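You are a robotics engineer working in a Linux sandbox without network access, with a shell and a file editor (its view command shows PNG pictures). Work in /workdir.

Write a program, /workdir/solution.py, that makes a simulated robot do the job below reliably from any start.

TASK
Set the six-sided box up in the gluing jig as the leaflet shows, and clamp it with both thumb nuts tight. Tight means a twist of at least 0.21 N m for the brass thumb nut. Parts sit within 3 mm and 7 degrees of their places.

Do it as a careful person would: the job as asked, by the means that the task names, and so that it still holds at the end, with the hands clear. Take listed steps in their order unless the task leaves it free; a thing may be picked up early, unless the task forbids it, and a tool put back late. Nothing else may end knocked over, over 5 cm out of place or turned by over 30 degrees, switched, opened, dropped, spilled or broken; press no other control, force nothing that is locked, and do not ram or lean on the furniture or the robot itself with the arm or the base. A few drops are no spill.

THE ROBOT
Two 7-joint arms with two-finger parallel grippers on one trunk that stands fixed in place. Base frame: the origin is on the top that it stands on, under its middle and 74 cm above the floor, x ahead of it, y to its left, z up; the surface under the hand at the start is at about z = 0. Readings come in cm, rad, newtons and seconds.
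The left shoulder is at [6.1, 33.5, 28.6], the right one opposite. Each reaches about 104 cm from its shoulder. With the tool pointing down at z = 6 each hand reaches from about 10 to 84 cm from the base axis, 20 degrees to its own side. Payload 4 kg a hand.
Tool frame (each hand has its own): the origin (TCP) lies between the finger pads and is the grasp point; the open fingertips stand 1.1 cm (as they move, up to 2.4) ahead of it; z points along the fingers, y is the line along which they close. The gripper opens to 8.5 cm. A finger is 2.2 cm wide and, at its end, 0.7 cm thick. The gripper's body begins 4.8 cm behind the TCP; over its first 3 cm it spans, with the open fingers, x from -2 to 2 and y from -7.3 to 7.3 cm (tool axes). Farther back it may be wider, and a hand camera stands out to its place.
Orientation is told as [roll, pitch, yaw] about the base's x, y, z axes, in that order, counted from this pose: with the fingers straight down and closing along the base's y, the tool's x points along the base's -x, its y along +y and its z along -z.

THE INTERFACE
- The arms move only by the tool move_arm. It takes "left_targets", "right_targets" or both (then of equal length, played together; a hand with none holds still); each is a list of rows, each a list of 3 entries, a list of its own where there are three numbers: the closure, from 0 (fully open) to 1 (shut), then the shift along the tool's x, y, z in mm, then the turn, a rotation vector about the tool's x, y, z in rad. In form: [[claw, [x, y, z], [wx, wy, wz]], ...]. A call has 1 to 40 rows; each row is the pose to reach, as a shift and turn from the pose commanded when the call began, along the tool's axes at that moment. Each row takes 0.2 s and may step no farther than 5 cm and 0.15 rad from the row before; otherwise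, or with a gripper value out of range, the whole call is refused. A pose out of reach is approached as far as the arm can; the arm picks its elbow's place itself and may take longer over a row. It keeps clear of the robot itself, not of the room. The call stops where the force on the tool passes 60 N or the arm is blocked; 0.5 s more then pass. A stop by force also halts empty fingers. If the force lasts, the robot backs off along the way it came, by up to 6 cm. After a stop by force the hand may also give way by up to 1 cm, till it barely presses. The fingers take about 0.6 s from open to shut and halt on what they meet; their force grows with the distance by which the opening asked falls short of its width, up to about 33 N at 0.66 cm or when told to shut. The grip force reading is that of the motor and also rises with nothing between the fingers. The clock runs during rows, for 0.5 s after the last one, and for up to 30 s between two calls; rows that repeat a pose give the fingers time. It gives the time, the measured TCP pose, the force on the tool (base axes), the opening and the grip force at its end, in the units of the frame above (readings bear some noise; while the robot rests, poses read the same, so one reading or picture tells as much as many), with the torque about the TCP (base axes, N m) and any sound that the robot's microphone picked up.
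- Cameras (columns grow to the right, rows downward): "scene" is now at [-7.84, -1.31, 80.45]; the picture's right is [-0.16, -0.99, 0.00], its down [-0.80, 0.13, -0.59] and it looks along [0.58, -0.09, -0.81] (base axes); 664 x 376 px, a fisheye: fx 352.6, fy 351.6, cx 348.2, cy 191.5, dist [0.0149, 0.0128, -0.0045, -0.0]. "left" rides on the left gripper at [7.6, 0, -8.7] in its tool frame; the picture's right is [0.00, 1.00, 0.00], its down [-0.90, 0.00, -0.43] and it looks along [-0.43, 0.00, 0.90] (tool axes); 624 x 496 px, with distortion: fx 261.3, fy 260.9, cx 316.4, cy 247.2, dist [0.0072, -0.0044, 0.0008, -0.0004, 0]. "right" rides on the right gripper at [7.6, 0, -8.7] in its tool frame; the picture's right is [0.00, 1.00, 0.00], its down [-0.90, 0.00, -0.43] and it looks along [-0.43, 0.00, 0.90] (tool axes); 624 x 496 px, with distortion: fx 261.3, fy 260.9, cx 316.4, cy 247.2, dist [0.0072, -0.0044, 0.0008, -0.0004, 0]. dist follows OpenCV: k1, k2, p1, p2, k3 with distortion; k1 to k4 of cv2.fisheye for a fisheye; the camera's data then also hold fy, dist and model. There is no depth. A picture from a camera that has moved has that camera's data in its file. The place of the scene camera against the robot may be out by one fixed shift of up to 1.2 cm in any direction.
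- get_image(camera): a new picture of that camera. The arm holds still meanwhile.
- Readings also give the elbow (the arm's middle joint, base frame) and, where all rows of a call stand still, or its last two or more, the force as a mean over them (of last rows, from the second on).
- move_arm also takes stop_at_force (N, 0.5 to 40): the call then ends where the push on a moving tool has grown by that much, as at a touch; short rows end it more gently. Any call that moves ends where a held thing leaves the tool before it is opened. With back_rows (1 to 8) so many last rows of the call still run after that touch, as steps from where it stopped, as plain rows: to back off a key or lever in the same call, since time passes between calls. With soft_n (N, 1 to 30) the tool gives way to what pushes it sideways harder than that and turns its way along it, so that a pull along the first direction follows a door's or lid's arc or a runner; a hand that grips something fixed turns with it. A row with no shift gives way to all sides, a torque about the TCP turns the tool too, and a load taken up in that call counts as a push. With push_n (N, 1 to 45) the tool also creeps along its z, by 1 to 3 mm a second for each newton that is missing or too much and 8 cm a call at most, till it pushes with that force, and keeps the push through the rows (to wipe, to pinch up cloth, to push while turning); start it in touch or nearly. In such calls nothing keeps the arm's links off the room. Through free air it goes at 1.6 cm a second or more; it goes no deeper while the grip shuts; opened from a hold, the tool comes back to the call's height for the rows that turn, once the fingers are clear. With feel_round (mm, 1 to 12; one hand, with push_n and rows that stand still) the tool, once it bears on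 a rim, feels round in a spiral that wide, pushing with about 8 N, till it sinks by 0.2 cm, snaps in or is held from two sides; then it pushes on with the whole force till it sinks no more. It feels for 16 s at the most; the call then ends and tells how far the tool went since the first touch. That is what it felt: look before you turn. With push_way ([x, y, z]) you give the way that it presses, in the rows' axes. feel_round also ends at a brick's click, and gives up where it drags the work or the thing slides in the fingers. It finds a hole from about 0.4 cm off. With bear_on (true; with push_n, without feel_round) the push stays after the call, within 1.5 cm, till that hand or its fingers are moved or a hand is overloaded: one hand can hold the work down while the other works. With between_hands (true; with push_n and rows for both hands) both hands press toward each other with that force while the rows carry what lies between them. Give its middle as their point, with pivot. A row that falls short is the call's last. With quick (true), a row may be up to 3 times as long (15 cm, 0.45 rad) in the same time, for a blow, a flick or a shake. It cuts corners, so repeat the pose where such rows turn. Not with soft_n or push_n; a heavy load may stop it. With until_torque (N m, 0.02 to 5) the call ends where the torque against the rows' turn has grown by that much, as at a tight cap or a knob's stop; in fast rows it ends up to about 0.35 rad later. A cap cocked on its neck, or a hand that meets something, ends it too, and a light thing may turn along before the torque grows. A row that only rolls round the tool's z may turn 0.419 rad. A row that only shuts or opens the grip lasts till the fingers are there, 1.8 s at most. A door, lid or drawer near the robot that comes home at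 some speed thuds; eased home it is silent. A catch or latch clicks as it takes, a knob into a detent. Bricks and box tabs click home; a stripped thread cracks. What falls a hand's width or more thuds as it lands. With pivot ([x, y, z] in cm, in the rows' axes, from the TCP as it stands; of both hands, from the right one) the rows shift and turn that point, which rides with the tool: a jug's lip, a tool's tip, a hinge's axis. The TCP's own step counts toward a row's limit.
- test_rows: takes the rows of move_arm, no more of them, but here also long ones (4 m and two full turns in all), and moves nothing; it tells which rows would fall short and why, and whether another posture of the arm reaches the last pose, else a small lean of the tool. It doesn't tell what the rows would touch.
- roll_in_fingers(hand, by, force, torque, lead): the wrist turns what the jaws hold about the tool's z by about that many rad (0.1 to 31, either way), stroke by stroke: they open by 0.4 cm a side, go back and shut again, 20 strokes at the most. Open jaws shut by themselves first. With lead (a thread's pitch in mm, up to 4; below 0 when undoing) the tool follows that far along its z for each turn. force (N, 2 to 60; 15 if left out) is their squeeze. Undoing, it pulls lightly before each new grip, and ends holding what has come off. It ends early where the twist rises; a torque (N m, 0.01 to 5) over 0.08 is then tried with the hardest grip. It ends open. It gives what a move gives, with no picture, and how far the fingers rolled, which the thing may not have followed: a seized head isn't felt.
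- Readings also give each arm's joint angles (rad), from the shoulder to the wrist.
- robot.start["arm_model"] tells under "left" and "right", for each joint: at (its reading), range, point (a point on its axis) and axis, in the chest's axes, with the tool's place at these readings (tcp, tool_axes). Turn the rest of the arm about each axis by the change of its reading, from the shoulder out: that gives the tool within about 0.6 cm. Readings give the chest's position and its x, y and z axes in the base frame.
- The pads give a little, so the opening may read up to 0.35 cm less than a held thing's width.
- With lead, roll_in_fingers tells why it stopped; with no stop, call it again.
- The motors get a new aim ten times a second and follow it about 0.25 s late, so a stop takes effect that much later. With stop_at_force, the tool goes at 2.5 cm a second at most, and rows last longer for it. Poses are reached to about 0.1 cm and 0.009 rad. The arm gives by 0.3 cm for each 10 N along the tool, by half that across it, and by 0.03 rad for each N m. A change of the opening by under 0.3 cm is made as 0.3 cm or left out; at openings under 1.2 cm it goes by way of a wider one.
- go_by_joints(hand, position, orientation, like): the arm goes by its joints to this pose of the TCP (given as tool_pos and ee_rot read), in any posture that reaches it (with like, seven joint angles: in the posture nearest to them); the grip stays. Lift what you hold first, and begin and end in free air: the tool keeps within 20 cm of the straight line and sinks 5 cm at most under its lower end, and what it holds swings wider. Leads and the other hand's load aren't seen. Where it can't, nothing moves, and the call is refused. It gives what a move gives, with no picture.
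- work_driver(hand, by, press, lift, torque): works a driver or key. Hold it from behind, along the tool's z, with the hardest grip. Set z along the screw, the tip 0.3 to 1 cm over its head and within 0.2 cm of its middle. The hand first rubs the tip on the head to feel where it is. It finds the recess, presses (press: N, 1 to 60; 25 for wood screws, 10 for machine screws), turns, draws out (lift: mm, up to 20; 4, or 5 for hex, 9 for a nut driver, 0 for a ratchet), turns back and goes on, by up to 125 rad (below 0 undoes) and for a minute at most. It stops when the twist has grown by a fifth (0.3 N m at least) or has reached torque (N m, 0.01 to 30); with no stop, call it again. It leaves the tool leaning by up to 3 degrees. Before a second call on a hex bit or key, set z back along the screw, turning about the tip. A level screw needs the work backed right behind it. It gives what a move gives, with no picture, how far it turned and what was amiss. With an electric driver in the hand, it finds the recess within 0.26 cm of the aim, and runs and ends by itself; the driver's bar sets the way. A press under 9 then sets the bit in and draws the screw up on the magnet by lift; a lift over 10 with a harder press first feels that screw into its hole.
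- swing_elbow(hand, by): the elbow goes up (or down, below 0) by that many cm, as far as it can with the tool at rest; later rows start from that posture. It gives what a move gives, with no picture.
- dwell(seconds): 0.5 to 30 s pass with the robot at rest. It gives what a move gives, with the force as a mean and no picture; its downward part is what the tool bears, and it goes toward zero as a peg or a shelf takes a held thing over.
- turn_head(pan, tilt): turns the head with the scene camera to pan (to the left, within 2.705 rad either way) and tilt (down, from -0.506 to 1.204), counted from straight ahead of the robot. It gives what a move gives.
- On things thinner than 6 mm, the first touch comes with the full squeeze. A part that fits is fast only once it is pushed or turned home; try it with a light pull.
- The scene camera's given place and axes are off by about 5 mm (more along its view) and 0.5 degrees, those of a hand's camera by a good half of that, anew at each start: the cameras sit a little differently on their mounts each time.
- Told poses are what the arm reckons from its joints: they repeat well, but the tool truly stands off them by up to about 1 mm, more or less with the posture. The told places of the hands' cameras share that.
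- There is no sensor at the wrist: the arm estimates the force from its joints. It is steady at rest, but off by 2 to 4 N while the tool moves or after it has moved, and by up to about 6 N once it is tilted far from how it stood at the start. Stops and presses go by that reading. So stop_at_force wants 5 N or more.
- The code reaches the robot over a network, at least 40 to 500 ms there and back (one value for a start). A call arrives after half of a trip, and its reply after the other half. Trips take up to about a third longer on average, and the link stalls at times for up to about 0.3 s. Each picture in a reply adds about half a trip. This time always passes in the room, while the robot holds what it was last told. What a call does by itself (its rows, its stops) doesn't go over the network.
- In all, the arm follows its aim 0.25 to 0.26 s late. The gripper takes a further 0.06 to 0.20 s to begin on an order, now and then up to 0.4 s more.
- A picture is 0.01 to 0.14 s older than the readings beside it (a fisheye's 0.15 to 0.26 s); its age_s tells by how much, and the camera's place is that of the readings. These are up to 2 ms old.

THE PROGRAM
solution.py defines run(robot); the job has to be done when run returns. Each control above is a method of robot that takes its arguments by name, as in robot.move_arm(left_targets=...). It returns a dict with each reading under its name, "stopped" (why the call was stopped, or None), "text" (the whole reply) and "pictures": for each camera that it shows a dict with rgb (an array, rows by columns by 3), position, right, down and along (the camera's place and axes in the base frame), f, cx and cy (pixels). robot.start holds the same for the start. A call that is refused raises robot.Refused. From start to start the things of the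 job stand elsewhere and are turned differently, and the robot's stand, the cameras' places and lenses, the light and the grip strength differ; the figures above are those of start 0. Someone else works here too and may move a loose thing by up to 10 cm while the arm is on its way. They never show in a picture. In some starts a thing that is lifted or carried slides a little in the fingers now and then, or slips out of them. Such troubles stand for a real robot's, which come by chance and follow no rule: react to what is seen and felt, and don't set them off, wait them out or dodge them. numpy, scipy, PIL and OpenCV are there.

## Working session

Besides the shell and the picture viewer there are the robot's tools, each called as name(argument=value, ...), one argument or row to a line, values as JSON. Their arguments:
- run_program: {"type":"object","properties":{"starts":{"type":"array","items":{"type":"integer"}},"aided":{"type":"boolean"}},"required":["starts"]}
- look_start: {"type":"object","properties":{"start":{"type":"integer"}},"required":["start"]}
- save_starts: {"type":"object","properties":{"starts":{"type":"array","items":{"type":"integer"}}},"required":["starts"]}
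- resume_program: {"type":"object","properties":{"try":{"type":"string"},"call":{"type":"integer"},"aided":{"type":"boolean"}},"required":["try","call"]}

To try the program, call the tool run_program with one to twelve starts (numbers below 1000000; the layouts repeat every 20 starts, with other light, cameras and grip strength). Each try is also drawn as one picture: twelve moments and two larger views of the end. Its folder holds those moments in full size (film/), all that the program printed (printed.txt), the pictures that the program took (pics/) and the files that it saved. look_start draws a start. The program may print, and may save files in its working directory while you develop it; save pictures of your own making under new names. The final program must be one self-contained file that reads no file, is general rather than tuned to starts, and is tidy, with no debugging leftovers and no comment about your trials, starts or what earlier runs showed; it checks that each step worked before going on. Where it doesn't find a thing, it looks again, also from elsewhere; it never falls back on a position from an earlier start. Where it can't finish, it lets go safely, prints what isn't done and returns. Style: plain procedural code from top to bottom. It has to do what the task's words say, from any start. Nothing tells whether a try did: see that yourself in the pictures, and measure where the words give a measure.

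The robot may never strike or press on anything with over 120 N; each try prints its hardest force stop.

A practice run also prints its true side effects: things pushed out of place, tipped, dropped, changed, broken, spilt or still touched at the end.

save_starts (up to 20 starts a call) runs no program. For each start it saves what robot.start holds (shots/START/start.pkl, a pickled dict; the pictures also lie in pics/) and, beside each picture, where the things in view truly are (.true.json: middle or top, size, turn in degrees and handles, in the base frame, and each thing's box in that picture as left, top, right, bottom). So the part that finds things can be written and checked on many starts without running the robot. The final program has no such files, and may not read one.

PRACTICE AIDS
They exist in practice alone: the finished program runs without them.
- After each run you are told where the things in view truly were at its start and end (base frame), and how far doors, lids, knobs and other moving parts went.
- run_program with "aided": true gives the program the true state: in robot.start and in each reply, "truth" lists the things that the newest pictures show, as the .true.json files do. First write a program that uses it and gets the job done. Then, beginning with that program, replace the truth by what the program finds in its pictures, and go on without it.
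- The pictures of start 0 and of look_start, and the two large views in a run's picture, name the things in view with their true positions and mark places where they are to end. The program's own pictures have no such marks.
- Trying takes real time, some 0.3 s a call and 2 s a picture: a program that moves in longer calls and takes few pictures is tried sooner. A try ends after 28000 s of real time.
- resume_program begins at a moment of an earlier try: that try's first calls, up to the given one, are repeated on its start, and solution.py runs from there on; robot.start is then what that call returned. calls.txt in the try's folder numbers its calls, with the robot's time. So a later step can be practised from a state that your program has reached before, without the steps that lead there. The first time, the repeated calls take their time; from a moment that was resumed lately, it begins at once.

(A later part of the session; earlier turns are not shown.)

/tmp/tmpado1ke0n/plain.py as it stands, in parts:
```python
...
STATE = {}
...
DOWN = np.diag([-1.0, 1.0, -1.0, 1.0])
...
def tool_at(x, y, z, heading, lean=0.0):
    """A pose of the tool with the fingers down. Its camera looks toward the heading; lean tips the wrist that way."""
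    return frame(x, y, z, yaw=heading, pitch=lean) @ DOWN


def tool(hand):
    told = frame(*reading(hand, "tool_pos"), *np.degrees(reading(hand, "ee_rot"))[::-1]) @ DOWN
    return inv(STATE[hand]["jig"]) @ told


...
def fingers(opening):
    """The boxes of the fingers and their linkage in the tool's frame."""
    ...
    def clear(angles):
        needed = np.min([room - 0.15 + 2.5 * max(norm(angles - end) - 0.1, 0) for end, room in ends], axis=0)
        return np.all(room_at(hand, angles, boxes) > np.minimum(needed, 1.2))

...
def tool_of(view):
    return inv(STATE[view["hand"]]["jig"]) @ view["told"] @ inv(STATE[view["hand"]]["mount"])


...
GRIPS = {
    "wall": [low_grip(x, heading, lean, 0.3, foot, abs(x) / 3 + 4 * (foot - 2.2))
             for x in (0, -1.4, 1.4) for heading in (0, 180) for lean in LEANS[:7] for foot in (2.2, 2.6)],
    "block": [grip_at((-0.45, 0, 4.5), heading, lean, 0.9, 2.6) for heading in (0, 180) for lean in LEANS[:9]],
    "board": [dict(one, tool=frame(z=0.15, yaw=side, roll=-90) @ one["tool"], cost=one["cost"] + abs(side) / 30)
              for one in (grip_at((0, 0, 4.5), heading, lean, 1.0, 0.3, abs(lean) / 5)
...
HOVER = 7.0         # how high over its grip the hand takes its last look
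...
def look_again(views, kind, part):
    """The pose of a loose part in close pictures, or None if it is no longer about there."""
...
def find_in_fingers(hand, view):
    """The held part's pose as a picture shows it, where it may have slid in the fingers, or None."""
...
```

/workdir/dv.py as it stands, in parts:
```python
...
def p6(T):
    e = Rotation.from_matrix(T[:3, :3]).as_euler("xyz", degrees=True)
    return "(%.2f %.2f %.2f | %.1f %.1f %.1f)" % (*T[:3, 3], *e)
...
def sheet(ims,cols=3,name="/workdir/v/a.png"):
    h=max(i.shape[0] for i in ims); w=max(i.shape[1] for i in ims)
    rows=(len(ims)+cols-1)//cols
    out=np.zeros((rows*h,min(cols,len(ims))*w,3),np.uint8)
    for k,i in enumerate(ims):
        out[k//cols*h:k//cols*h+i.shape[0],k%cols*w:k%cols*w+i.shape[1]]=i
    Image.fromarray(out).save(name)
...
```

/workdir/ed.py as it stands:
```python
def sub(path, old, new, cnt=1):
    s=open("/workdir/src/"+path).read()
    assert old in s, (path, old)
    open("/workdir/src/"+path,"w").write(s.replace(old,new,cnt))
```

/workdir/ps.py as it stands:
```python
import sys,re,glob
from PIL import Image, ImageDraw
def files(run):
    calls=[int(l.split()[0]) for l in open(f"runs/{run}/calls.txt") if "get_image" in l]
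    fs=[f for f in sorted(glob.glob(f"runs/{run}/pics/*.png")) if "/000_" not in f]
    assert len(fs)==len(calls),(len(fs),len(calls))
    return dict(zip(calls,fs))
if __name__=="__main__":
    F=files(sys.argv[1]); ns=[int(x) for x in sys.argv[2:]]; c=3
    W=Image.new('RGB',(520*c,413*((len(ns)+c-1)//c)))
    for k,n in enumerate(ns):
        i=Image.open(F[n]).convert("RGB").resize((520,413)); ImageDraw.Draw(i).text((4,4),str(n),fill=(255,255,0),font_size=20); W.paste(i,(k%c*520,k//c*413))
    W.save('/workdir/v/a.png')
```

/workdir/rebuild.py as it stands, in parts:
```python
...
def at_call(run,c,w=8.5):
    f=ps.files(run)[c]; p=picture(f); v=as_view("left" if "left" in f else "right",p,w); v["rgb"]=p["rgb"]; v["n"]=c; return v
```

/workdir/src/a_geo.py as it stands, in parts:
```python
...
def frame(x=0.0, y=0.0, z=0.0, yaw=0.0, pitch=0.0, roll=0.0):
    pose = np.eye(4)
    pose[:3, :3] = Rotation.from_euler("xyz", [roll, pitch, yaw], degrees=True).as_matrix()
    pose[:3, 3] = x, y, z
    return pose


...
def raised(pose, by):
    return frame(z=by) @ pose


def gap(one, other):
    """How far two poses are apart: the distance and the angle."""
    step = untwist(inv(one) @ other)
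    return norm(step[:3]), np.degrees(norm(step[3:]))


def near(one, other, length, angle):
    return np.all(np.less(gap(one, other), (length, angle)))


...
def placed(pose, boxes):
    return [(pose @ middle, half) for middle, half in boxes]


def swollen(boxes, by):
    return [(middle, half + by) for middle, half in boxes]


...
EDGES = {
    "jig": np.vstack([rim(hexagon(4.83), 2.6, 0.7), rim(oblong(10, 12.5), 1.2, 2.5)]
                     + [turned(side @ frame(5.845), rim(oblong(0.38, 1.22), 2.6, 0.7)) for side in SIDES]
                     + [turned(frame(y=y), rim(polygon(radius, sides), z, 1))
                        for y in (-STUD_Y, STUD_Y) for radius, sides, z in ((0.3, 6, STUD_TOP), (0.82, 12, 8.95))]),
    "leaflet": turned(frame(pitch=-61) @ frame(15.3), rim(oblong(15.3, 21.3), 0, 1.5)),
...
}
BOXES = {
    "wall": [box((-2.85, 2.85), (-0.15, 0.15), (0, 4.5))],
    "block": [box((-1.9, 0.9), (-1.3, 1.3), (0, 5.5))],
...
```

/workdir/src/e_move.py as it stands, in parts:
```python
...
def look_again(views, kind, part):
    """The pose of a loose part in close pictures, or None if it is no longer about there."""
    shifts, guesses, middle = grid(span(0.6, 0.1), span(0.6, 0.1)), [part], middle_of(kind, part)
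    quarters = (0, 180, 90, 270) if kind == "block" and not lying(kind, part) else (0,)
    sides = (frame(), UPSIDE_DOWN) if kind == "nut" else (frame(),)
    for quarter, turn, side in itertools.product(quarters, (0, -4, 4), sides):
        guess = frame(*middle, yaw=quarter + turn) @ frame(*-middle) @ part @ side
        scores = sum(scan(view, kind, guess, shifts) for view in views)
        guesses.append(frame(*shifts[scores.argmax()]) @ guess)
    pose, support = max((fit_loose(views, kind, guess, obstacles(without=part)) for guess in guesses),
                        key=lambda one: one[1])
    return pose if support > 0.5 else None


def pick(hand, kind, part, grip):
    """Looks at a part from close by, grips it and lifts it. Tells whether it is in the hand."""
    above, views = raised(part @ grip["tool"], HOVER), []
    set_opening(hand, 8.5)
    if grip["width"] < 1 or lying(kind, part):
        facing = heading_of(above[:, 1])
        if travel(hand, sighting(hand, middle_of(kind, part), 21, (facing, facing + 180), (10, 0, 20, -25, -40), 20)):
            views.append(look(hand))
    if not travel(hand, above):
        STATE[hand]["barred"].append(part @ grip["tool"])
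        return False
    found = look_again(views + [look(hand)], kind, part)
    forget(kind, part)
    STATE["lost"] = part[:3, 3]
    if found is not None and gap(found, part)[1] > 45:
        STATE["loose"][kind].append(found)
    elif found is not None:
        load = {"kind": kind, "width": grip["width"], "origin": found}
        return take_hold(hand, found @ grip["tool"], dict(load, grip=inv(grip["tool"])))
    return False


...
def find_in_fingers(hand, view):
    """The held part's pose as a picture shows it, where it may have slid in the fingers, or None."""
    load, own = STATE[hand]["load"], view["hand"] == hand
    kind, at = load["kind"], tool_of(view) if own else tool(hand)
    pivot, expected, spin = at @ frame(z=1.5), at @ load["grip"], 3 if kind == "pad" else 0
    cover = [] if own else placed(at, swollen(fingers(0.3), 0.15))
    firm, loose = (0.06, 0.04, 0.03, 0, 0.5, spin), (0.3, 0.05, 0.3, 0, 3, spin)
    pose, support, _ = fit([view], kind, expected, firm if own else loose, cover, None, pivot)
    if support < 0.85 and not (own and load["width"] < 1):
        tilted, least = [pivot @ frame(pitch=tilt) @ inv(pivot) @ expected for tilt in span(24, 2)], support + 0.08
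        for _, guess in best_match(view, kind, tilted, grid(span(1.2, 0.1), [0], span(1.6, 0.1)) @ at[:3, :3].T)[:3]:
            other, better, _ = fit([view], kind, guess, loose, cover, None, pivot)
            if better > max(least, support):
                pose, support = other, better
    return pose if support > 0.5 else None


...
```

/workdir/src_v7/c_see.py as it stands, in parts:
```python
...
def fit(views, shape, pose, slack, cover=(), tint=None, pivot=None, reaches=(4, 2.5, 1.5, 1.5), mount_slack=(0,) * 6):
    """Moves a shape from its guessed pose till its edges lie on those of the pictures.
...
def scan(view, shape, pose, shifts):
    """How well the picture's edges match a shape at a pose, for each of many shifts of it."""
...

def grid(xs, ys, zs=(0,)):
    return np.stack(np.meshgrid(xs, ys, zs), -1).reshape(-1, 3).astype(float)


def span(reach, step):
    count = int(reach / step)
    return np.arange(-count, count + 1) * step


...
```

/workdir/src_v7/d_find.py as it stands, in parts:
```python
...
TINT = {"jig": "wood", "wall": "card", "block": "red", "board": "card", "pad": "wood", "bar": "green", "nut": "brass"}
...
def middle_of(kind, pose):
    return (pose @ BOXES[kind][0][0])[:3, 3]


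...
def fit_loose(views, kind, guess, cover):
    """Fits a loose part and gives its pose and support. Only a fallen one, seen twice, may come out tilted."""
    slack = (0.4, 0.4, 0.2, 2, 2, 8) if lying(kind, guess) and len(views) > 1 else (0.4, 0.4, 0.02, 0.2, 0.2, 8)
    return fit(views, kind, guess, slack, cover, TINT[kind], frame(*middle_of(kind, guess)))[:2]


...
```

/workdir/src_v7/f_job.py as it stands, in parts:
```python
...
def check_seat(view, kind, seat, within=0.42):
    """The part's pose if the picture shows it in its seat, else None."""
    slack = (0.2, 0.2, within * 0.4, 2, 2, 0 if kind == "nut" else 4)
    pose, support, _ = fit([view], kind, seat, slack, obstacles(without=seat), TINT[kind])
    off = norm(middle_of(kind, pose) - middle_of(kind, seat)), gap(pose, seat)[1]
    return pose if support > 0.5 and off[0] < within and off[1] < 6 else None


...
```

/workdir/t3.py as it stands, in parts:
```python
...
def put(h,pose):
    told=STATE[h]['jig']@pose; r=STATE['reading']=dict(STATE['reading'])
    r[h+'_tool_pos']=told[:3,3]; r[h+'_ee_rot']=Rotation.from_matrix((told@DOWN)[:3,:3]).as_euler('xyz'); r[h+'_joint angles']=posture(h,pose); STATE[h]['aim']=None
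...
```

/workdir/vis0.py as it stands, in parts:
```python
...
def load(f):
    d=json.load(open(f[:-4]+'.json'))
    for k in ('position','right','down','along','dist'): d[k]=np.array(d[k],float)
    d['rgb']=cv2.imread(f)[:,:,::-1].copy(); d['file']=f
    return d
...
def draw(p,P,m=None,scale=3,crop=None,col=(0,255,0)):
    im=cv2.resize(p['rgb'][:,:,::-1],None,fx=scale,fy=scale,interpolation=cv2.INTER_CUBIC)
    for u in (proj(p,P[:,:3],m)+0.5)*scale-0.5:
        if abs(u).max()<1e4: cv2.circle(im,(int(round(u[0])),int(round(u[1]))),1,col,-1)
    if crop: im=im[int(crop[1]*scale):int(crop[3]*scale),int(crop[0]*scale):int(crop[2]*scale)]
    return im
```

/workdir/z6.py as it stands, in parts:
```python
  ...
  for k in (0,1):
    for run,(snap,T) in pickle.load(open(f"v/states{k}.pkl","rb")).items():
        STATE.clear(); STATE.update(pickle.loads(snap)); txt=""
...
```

```bash
cd /workdir && cp src_v7/a_geo.py src/a_geo.py && python3 - <<'E'
from ed import sub
sub("a_geo.py",'''BOXES = {
''','''EDGES["bar_ends"] = EDGES["bar"][(np.abs(EDGES["bar"][:, 3]) < 0.999) | (np.abs(EDGES["bar"][:, 1]) < 1)]
BOXES = {
''')
sub("c_see.py",'''def grid(xs''','''def fit_part(views, kind, guess, *terms):
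    """Fits a part and gives its pose and support.

    The bar's long edges match wherever it is slid along them, so its ends and holes are sought on that line too.
    """
    fits = [fit(views, kind, guess, *terms)[:2]]
    if kind == "bar":
        pose = fits[0][0]
        shifts = span(12, 0.05)[:, None] * pose[:3, 0]
        scores = sum(scan(view, "bar_ends", pose, shifts) for view in views)
        fits.append(fit(views, kind, frame(*shifts[scores.argmax()]) @ pose, *terms)[:2])
    return max(fits, key=lambda one: one[1])


def grid(xs''')
sub("d_find.py",'''return fit(views, kind, guess, slack, cover, TINT[kind], frame(*middle_of(kind, guess)))[:2]''','''return fit_part(views, kind, guess, slack, cover, TINT[kind], frame(*middle_of(kind, guess)))''')
sub("e_move.py",'''    pose, support, _ = fit([view], kind, expected, firm''','''    pose, support = fit_part([view], kind, expected, firm''')
sub("e_move.py",'''other, better, _ = fit([view], kind, guess, loose''','''other, better = fit_part([view], kind, guess, loose''')
sub("f_job.py",'''pose, support, _ = fit([view], kind, seat, slack,''','''pose, support = fit_part([view], kind, seat, slack,''')
sub("e_move.py",'''    for quarter, turn, side in itertools.product(quarters, (0, -4, 4), sides):
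''','''    turns = span(3, 0.6) if kind == "bar" else (0, -4, 4)
    for quarter, turn, side in itertools.product(quarters, turns, sides):
''')
sub("e_move.py",'''if found is not None and gap(found, part)[1] > 45:''','''if found is not None and not near(found, part, 1.5, 45):''')
E
sed -i 's|txt+=" \| seat".*|txt+=" \| seat"+"".join(" %s"%(check_seat(v,"bar",seat@frame(dx)) is not None) for dx in (0,0.7,1.3,-2.2))+" %.2f"%fit_part([v],"bar",seat,(0.2,0.2,0.17,2,2,4),obstacles(),"green")[1]|' z6.py
python3 -c "
from dv import *
e=EDGES['bar_ends']; print(len(e),len(EDGES['bar']),np.abs(e[:,0]).min())"
(python3 -W ignore z6.py spot > v/z0.txt & python3 -W ignore z6.py near > v/z1.txt; wait); cat v/z0.txt v/z1.txt
```

```text
72 224 9.352153903091736
034_start80  29[-0.03,-0.05,0.4°(0.99)] 31[] 33[0.11,0.07,0.7°(0.71)]
034_start82  29[0.07,0.07,0.3°(0.99)] 31[] 33[0.03,0.18,0.3°(0.65)]
034_start85  29[-0.06,0.04,0.1°(0.95)] 31[] 33[-0.06,0.05,0.1°(0.97)]
034_start88  29[-0.04,-0.02,0.5°(0.99)] 31[] 33[-0.05,-0.13,0.7°(0.93)]
034_start92  29[0.08,-0.05,0.3°(0.96)] 31[] 33[0.01,0.02,0.8°(0.82)]
034_start97  29[-0.02,0.10,0.4°(0.99)] 31[-0.09,0.01,0.2°(0.98)] 33[0.03,0.11,0.6°(0.98)] 35[0.05,0.16,0.6°(0.98)] 37[-0.09,0.09,0.2°(0.81)]
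037_start100  29[0.13,0.03,0.2°(0.99)] 31[] 33[0.01,0.08,0.4°(0.69)]
037_start105  29[-0.11,-0.04,0.2°(0.97)] 31[] 33[-0.05,-0.04,0.2°(0.94)]
037_start109  29[-0.10,0.30,0.1°(1.00)] 31[-0.01,0.12,0.2°(0.97)]
037_start111  29[0.20,-0.07,0.2°(0.99)] 31[0.10,-0.03,0.1°(0.69)] 33[0.04,0.05,0.2°(0.81)]
037_start115  29[0.18,0.05,0.3°(1.00)] 31[] 33[0.04,0.12,0.3°(0.90)]
037_start118  29[-0.05,0.00,0.2°(0.98)] 31[] 33[0.01,-0.01,0.1°(0.93)]
034_start81  29[-0.13,-0.11,0.2°(1.00)] 31[] 33[-0.02,0.06,0.3°(0.88)]
034_start83  29[-0.02,-0.06,0.5°(0.96)] 31[-0.04,-0.09,0.4°(0.98)] 33[-0.04,-0.09,0.2°(0.84)]
034_start86  29[0.00,-0.02,0.4°(1.00)] 31[0.10,0.02,0.4°(1.00)] 33[-0.04,-0.14,0.3°(0.68)]
034_start90  29[-0.04,-0.03,0.5°(0.98)] 31[-0.01,-0.05,0.4°(0.98)] 33[-0.01,0.11,0.5°(0.87)]
034_start94  29[-0.07,0.03,0.1°(0.97)] 31[-0.01,0.07,0.1°(1.00)] 33[-0.03,0.14,0.1°(0.95)]
034_start99  29[-0.12,0.17,0.4°(0.98)] 31[-0.10,0.10,0.4°(0.99)] 33[-0.06,0.12,0.4°(0.77)]
037_start104  29[] 31[] 33[-0.03,0.19,0.5°(0.60)]
037_start107  29[0.01,0.13,0.5°(0.98)] 37[-0.06,0.15,0.5°(0.93)] 39[-0.05,0.17,0.4°(1.00)] 41[-0.06,0.15,0.4°(0.92)] 44[] 46[-0.01,0.12,0.5°(1.00)]
037_start110  29[0.04,-0.05,0.4°(1.00)] 31[0.01,-0.05,0.3°(0.98)] 33[0.00,0.05,0.5°(0.93)]
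037_start113  29[-0.03,0.06,0.4°(1.00)] 31[-0.07,0.07,0.5°(1.00)] 33[0.03,0.20,0.4°(0.98)]
037_start116  29[0.02,0.01,0.5°(0.99)] 31[0.04,0.15,0.4°(0.92)] 33[-0.01,0.10,0.6°(0.97)]
037_start119  29[0.16,-0.09,0.3°(0.99)] 31[0.10,0.05,0.3°(1.00)] 33[0.07,-0.02,0.1°(0.80)]
start45 look 0.75: 0.01,0.00,0.1° 0.11,0.00,0.3° 0.12,0.00,0.4° -0.00,0.01,0.1° 0.11,0.00,0.4° | held true [0.07 0.01 0.04]: 0.14,-0.00,0.3° 0.13,-0.00,0.3° 0.14,-0.00,0.3° | seat True False False False 0.79
start58 look 0.92: -0.01,0.00,0.1° 0.00,-0.00,0.0° -0.00,-0.00,0.0° -0.00,0.00,0.0° 0.01,-0.00,0.1° | held true [ 0.03 -0.02  0.  ]: 0.42,0.00,0.2° -0.03,-0.01,0.4° -0.04,-0.01,0.5° | seat True False False False 0.85
start59 look 0.93: -0.07,-0.00,0.1° -0.00,0.00,0.0° 0.00,-0.00,0.0° -0.00,-0.00,0.0° 0.00,-0.00,0.1° | held true [ 0.02  0.04 -0.07]: -0.00,-0.00,0.1° -0.00,-0.00,0.0° -0.00,0.00,0.0° | seat True False False False 0.82
start60 look 0.87: 0.00,0.00,0.0° -0.00,-0.00,0.0° 0.00,0.00,0.0° -0.02,-0.00,0.2° 0.00,-0.00,0.0° | held true [ 0.03 -0.03  0.04]: -0.00,-0.00,0.0° -0.00,-0.00,0.0° -0.00,-0.00,0.0° | seat True False False False 0.67
start61 look 0.94: 0.00,0.00,0.0° 0.01,0.00,0.1° -0.00,-0.00,0.0° 0.00,-0.00,0.1° 0.00,0.00,0.1° | held true [0.02 0.07 0.18]: -0.05,0.00,0.2° -0.00,0.00,0.1° -0.05,0.00,0.2° | seat True False False False 0.74
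start62 look 0.92: -0.00,0.00,0.0° -0.00,0.00,0.0° 0.00,0.00,0.0° 0.00,-0.00,0.0° 0.00,0.00,0.0° | held true [-0.02  0.02 -0.05]: 0.00,-0.00,0.0° -0.00,-0.00,0.0° 0.00,-0.00,0.0° | seat True False False False 0.79
start63 look 0.90: 0.00,-0.00,0.0° -0.00,-0.00,0.0° 0.00,0.00,0.0° -0.00,-0.00,0.0° 0.00,-0.00,0.0° | held true [-0.07 -0.01  0.15]: -0.00,0.00,0.0° 0.00,0.00,0.0° -0.06,0.00,0.1° | seat True False False False 0.72
start64 look 0.81: -0.00,0.00,0.0° -0.00,-0.00,0.0° 0.00,0.00,0.0° -0.00,0.00,0.1° 0.01,0.00,0.2° | held true [ 0.02 -0.04 -0.06]: 0.03,0.00,0.2° 0.01,0.00,0.1° -0.01,0.00,0.1° | seat True False False False 0.64
start66 look 0.93: 0.00,0.00,0.0° 0.00,-0.00,0.0° 0.00,-0.00,0.1° -0.00,-0.00,0.1° -0.00,0.00,0.1° | held true [0.04 0.1  0.07]: 0.00,-0.00,0.0° -0.00,0.00,0.2° -0.00,0.00,0.2° | seat True False False False 0.77
start67 look 0.84: 0.00,-0.00,0.0° 0.00,-0.00,0.0° 0.00,0.00,0.0° 0.00,0.00,0.1° 0.00,0.00,0.0° | held true [-0.01  0.04  0.03]: -0.27,0.00,0.2° -0.27,0.00,0.2° 0.00,0.00,0.1° | seat True False False False 0.76
start69 look 0.98: -0.00,-0.00,0.0° -0.00,-0.00,0.0° -0.00,-0.00,0.0° -0.00,0.00,0.0° 0.00,-0.00,0.2° | held true [0.09 0.11 0.01]: 0.00,-0.00,0.0° 0.00,-0.00,0.0° -0.00,-0.00,0.0° | seat True False False False 0.84
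start76 look 0.92: -0.00,0.00,0.0° 0.01,0.00,0.1° -0.00,0.00,0.0° 0.01,-0.00,0.1° -0.01,0.00,0.1° | held true [-0.08 -0.02  0.1 ]: 0.04,-0.00,0.0° 0.03,-0.00,0.1° 0.04,-0.00,0.0° | seat True False False False 0.70
```

```bash
cd /workdir && python3 - <<'E'
from ed import sub
sub("a_geo.py",'''EDGES["bar_ends"] = EDGES["bar"][(np.abs(EDGES["bar"][:, 3]) < 0.999) | (np.abs(EDGES["bar"][:, 1]) < 1)]
''','''EDGES["bar_ends"] = EDGES["bar"][np.abs(EDGES["bar"][:, 1]) < 1.2]          # its two end faces and its holes
''')
E
python3 ps.py 037_start104 64 66 75 77 105 107 109 118 120 139 178 186
(python3 -W ignore z6.py spot > v/z0.txt & python3 -W ignore z6.py near > v/z1.txt; wait); grep -o "\[[^]]*\]" v/z0.txt | tr -d '[' | awk -F, 'NF>2 && ($1>0.3||$1<-0.3||$2>0.35||$2<-0.35)'; grep -o "\[-\?0[^]]*\]" v/z0.txt | wc -l; cut -d'|' -f2,3 v/z1.txt; grep -c None v/z1.txt
```

```text
63
 held true [0.07 0.01 0.04]: 0.14,-0.00,0.3° 0.13,-0.00,0.3° 0.14,-0.00,0.3° | seat True False False False 0.79
 held true [ 0.03 -0.02  0.  ]: 0.42,0.00,0.2° -0.03,-0.01,0.4° -0.04,-0.01,0.5° | seat True False False False 0.85
 held true [ 0.02  0.04 -0.07]: -0.00,-0.00,0.1° -0.00,-0.00,0.0° -0.00,0.00,0.0° | seat True False False False 0.82
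 held true [ 0.03 -0.03  0.04]: -0.00,-0.00,0.0° -0.00,-0.00,0.0° -0.00,-0.00,0.0° | seat True False False False 0.67
 held true [0.02 0.07 0.18]: -0.05,0.00,0.2° -0.00,0.00,0.1° -0.05,0.00,0.2° | seat True False False False 0.74
 held true [-0.02  0.02 -0.05]: 0.00,-0.00,0.0° -0.00,-0.00,0.0° 0.00,-0.00,0.0° | seat True False False False 0.79
 held true [-0.07 -0.01  0.15]: -0.00,0.00,0.0° 0.00,0.00,0.0° -0.06,0.00,0.1° | seat True False False False 0.72
 held true [ 0.02 -0.04 -0.06]: 0.03,0.00,0.2° 0.01,0.00,0.1° -0.01,0.00,0.1° | seat True False False False 0.64
 held true [0.04 0.1  0.07]: 0.00,-0.00,0.0° -0.00,0.00,0.2° -0.00,0.00,0.2° | seat True False False False 0.77
 held true [-0.01  0.04  0.03]: -0.27,0.00,0.2° -0.27,0.00,0.2° 0.00,0.00,0.1° | seat True False False False 0.76
 held true [0.09 0.11 0.01]: 0.00,-0.00,0.0° 0.00,-0.00,0.0° -0.00,-0.00,0.0° | seat True False False False 0.84
 held true [-0.08 -0.02  0.1 ]: 0.04,-0.00,0.0° 0.03,-0.00,0.1° 0.04,-0.00,0.0° | seat True False False False 0.70
0
```

View /workdir/v/a.png

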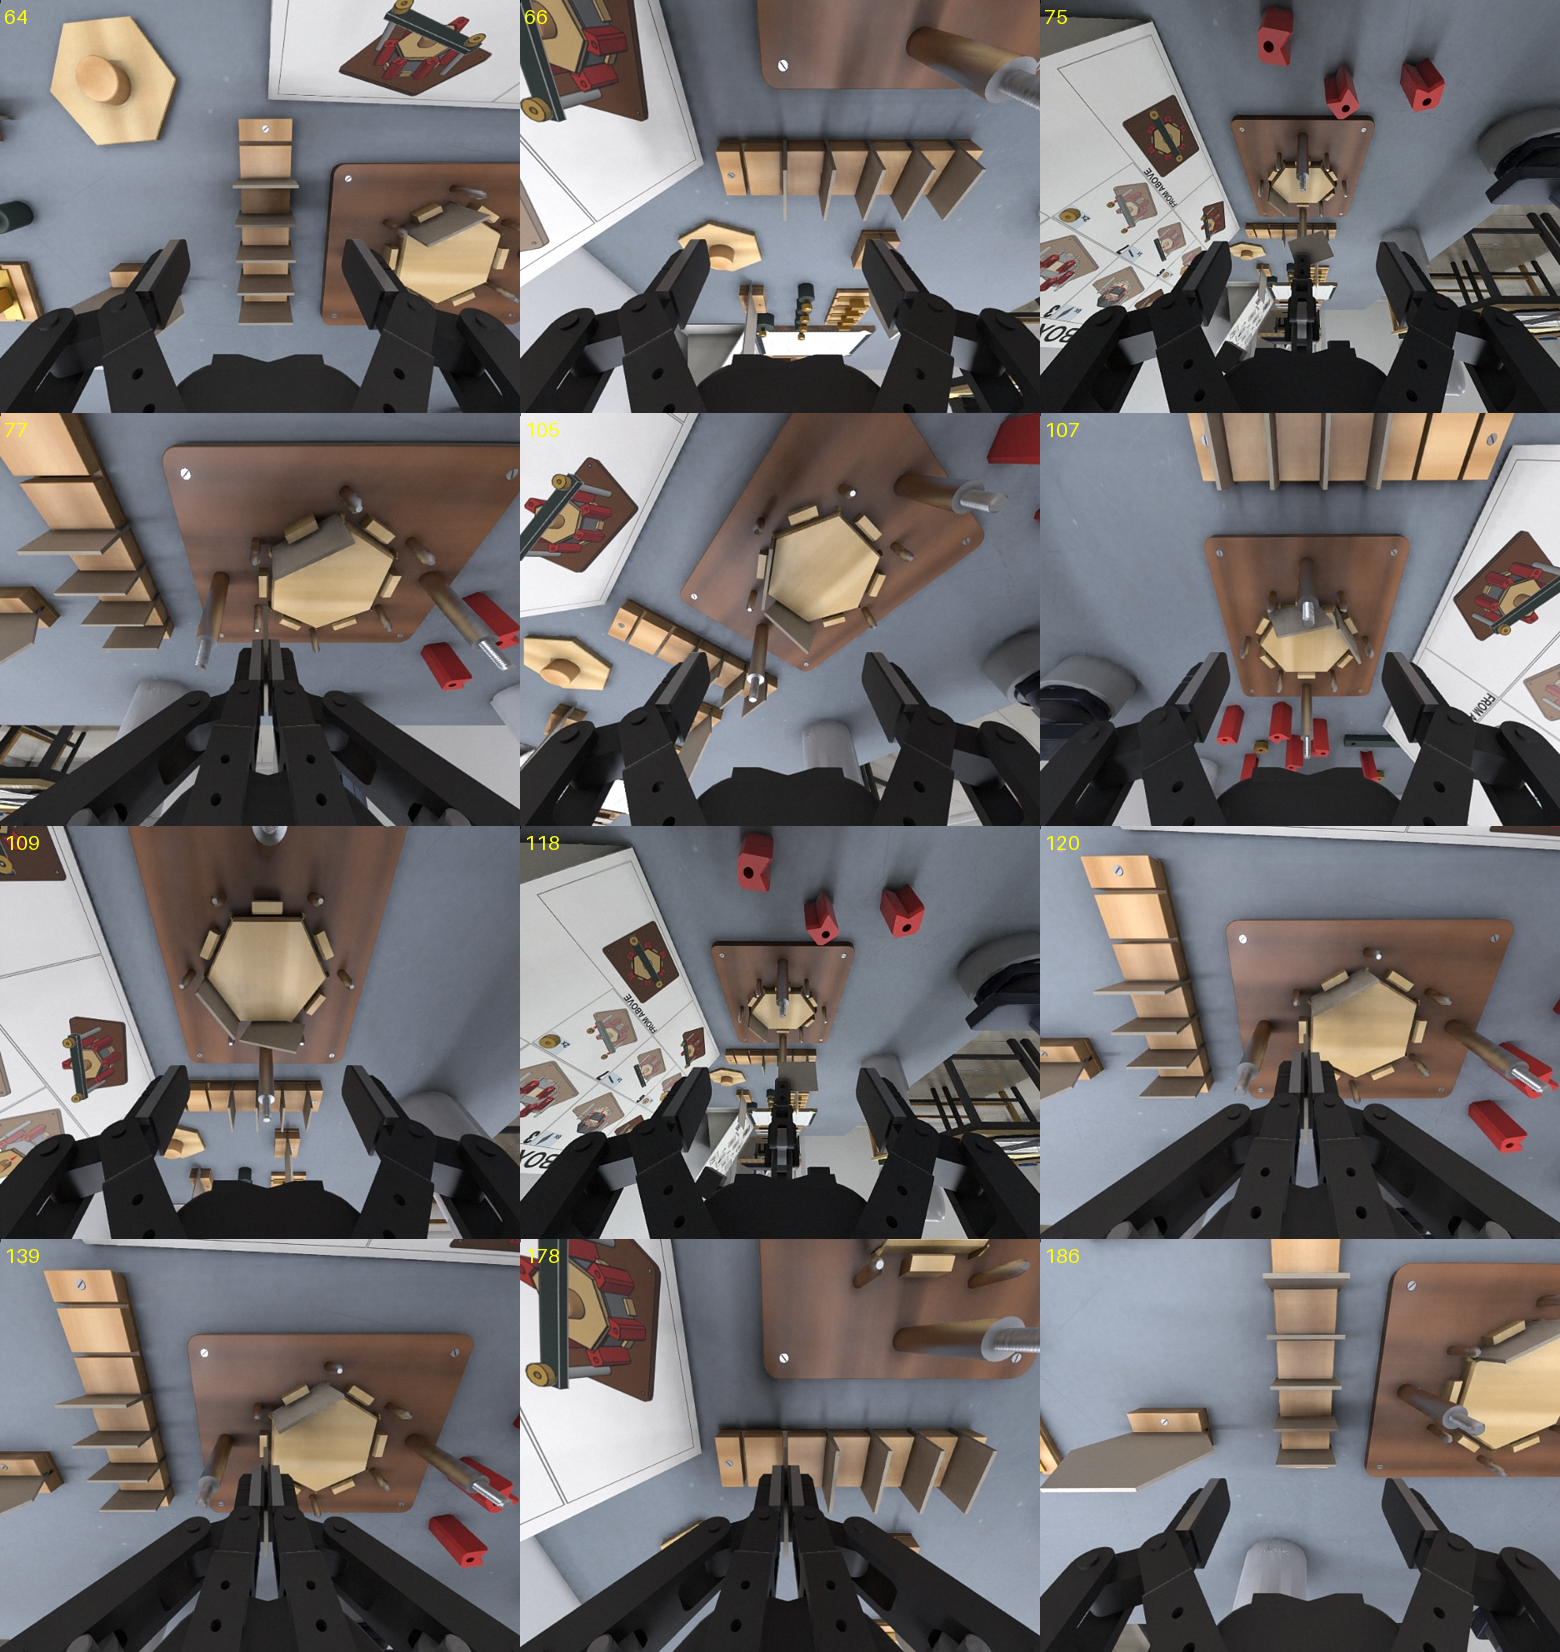

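```bash
cd /workdir && cat > z7.py <<'E'
from rebuild import *
import t3
run="037_start104"
snap,_=[pickle.load(open(f"v/states{k}.pkl","rb")) for k in (0,1)][1][run]
STATE.clear(); STATE.update(pickle.loads(snap))
v=at_call(run,66); above=tool_of(v)
part=min(STATE["loose"]["wall"],key=lambda p:norm((p-above)[:2,3]))
g=min(GRIPS["wall"],key=lambda g:sum(gap(raised(part@g["tool"],HOVER),above))); print(gap(raised(part@g["tool"],HOVER),above),p6(g["tool"]@DOWN))
f=look_again([at_call(run,64),v],"wall",part); print("found",p6(f),p6(part))
ims=[]
for c,own in ((75,77),(118,120),(137,139),(156,158),(197,199)):
    w=at_call(run,c)
    t3.put("left",tool_at(0,0,17.5,180))
    STATE["left"]["load"]={"kind":"wall","width":0.3,"grip":inv(g["tool"])}
    exp=tool("left")@inv(g["tool"]); p=find_in_fingers("left",w)
    at=tool("left"); cover=placed(at,swollen(fingers(0.3),0.15))
    print(c,p is not None and (p6(inv(exp)@p),fit([w],"wall",p,(0.3,0.05,0.3,0,3,0),cover,None,at@frame(z=1.5))[1]),"nominal",fit([w],"wall",exp,(0.3,0.05,0.3,0,3,0),cover,None,at@frame(z=1.5))[1], "goal-hover",p6(tool_of(at_call(run,own,0.3))@DOWN))
    ims.append(draw(w,[("wall",exp,R)]+([("wall",p,G)] if p is not None else []),scale=5,pad=25))
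sheet(ims,3)
E
python3 -W ignore z7.py
```

```text
(np.float64(0.059809879887545304), np.float64(0.27831707820540197)) (-2.23 0.00 4.87 | 0.0 -20.0 0.0)
found (8.37 19.49 0.60 | 0.1 -0.0 89.8) (8.37 19.41 0.60 | -0.0 -0.0 90.0)
75 ('(-0.16 -0.06 -0.04 | 0.0 0.3 -0.0)', np.float64(0.9491525423728814)) nominal 0.9491525423728814 goal-hover (2.17 5.60 13.03 | -0.0 -20.2 180.0)
118 ('(1.48 -0.01 0.60 | 0.0 -19.2 -0.0)', np.float64(0.9285714285714286)) nominal 0.2982456140350877 goal-hover (2.01 5.57 13.42 | 0.1 -0.7 179.9)
137 ('(1.46 -0.02 0.57 | 0.0 -19.4 0.0)', np.float64(0.9642857142857143)) nominal 0.29310344827586204 goal-hover (2.01 5.68 13.43 | 0.1 -0.3 -180.0)
156 ('(1.51 -0.02 0.58 | 0.0 -19.6 -0.0)', np.float64(0.8035714285714286)) nominal 0.22807017543859648 goal-hover (2.10 5.63 13.44 | 0.1 -0.3 180.0)
197 ('(-0.31 -0.06 -0.38 | -0.0 3.4 -0.0)', np.float64(0.9833333333333333)) nominal 0.9666666666666667 goal-hover (2.23 5.61 13.29 | 0.1 -23.9 180.0)
```

View /workdir/v/a.png

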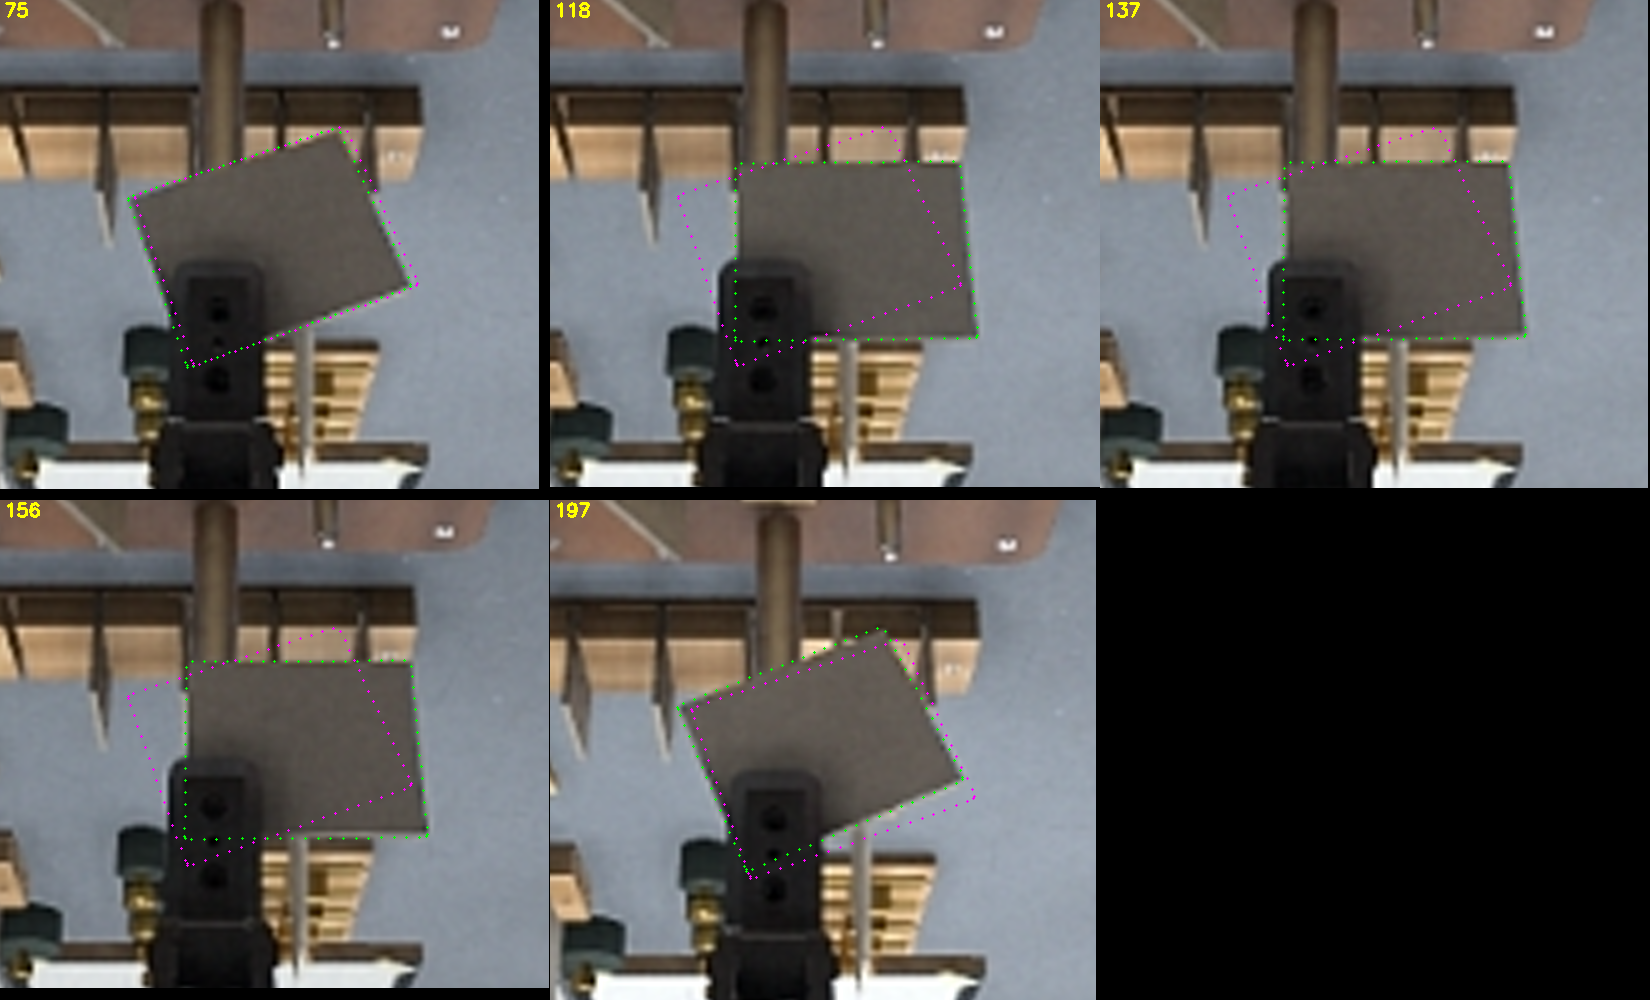

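```bash
cd /workdir && python3 - <<'E'
import glob,re,ps
for d in sorted(glob.glob("runs/03[47]_*")):
    run=d[5:]; F=ps.files(run); s=""
    for l in open(d+"/calls.txt"):
        m=re.match(r"(\d+) ([\d.]+) s (\w+)",l)
        if m: s+={"move_arm":"m","go_by_joints":"j","roll_in_fingers":"T"}.get(m[3]) or ("L" if "left" in F[int(m[1])] else "R")
    walls=re.findall(r"mj+Rj+L(m+)",s)
    print(run,"after side view:",[len(w) for w in walls],"long right-hand runs:",[len(w) for w in re.findall(r"R(m{10,})",s)])
E
```

```text
034_start80 after side view: [6, 6, 6, 6, 6, 6, 8] long right-hand runs: []
034_start81 after side view: [6, 6, 6, 6, 15, 19, 10, 8] long right-hand runs: []
034_start82 after side view: [16, 13, 6, 15, 6, 10, 8] long right-hand runs: [17]
034_start83 after side view: [6, 6, 6, 12, 6, 6, 8] long right-hand runs: []
034_start85 after side view: [6, 6, 6, 6, 6, 19, 8] long right-hand runs: []
034_start86 after side view: [6, 6, 6, 17, 6, 12, 8] long right-hand runs: []
034_start88 after side view: [10, 15, 10, 6, 6, 10, 8] long right-hand runs: []
034_start90 after side view: [6, 11, 6, 10, 15, 14, 8] long right-hand runs: []
034_start92 after side view: [16, 6, 6, 14, 6, 14, 8] long right-hand runs: [13]
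034_start94 after side view: [6, 6, 6, 10, 15, 6, 8] long right-hand runs: [12]
034_start97 after side view: [10, 6, 6, 14, 6, 6, 8] long right-hand runs: [10, 13]
034_start99 after side view: [6, 6, 6, 6, 14, 16] long right-hand runs: []
037_start100 after side view: [10, 6, 19, 10, 6, 10, 8] long right-hand runs: []
037_start104 after side view: [6, 26, 15, 16, 6, 6, 6, 6, 6, 8] long right-hand runs: []
037_start105 after side view: [14, 6, 12, 6, 16, 10, 8] long right-hand runs: []
037_start107 after side view: [6, 6, 6, 10, 6, 14, 8] long right-hand runs: []
037_start109 after side view: [6, 6, 14, 10, 6, 6, 8] long right-hand runs: []
037_start110 after side view: [6, 6, 6, 6, 10, 6, 8] long right-hand runs: []
037_start111 after side view: [6, 14, 6, 10, 16, 6, 8] long right-hand runs: [12]
037_start113 after side view: [6, 6, 6, 14, 10, 6, 8] long right-hand runs: []
037_start115 after side view: [10, 18, 6, 6, 16, 6, 8] long right-hand runs: []
037_start116 after side view: [6, 6, 6, 6, 12, 16, 8] long right-hand runs: [15, 15, 16]
037_start118 after side view: [15, 6, 13, 6, 6, 6, 8] long right-hand runs: []
037_start119 after side view: [6, 6, 6, 6, 6, 6, 8] long right-hand runs: []
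```

```bash
cd /workdir && cat build.sh && cp solution.py solution_v7.py && ./build.sh && awk 'length>120' solution.py | head; wc -l solution.py; grep -n -i "DEV\|pickle\|truth\|open(" solution.py | head; md5sum solution.py solution_v7.py; python -m py_compile solution.py && echo ok; python -m pyflakes solution.py 2>&1 | head
```

```text
#!/bin/sh
# build.sh            plain
# build.sh dev [run call]
cd /workdir/src; cat [a-h]_*.py > ../solution.py
if [ -n "$1" ]; then cat dev.py >> ../solution.py; fi
if [ -n "$3" ]; then echo "RESUME = (\"$2\", $3)" >> ../solution.py; fi
if [ -n "$4" ]; then cat $4 >> ../solution.py; fi
cd ..; python3 -m py_compile solution.py
1643 solution.py
381df4aadd30fbb974d90ecb129bd522  solution.py
0d0156528b0bba1b410e60020a36843c  solution_v7.py
ok
python3.13: No module named pyflakes
```

```bash
cd /workdir && diff solution_v7.py solution.py
```

```text
206a207
> EDGES["bar_ends"] = EDGES["bar"][np.abs(EDGES["bar"][:, 1]) < 1.2]          # its two end faces and its holes
721a723,736
> def fit_part(views, kind, guess, *terms):
>     """Fits a part and gives its pose and support.
> 
>     The bar's long edges match wherever it is slid along them, so its ends and holes are sought on that line too.
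>     """
>     fits = [fit(views, kind, guess, *terms)[:2]]
>     if kind == "bar":
>         pose = fits[0][0]
>         shifts = span(12, 0.05)[:, None] * pose[:3, 0]
>         scores = sum(scan(view, "bar_ends", pose, shifts) for view in views)
>         fits.append(fit(views, kind, frame(*shifts[scores.argmax()]) @ pose, *terms)[:2])
>     return max(fits, key=lambda one: one[1])
> 
> 
796c811
<     return fit(views, kind, guess, slack, cover, TINT[kind], frame(*middle_of(kind, guess)))[:2]
---
>     return fit_part(views, kind, guess, slack, cover, TINT[kind], frame(*middle_of(kind, guess)))
1146c1161,1162
<     for quarter, turn, side in itertools.product(quarters, (0, -4, 4), sides):
---
>     turns = span(3, 0.6) if kind == "bar" else (0, -4, 4)
>     for quarter, turn, side in itertools.product(quarters, turns, sides):
1169c1185
<     if found is not None and gap(found, part)[1] > 45:
---
>     if found is not None and not near(found, part, 1.5, 45):
1203c1219
<     pose, support, _ = fit([view], kind, expected, firm if own else loose, cover, None, pivot)
---
>     pose, support = fit_part([view], kind, expected, firm if own else loose, cover, None, pivot)
1207c1223
<             other, better, _ = fit([view], kind, guess, loose, cover, None, pivot)
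---
>             other, better = fit_part([view], kind, guess, loose, cover, None, pivot)
1346c1362
<     pose, support, _ = fit([view], kind, seat, slack, obstacles(without=seat), TINT[kind])
---
>     pose, support = fit_part([view], kind, seat, slack, obstacles(without=seat), TINT[kind])
```

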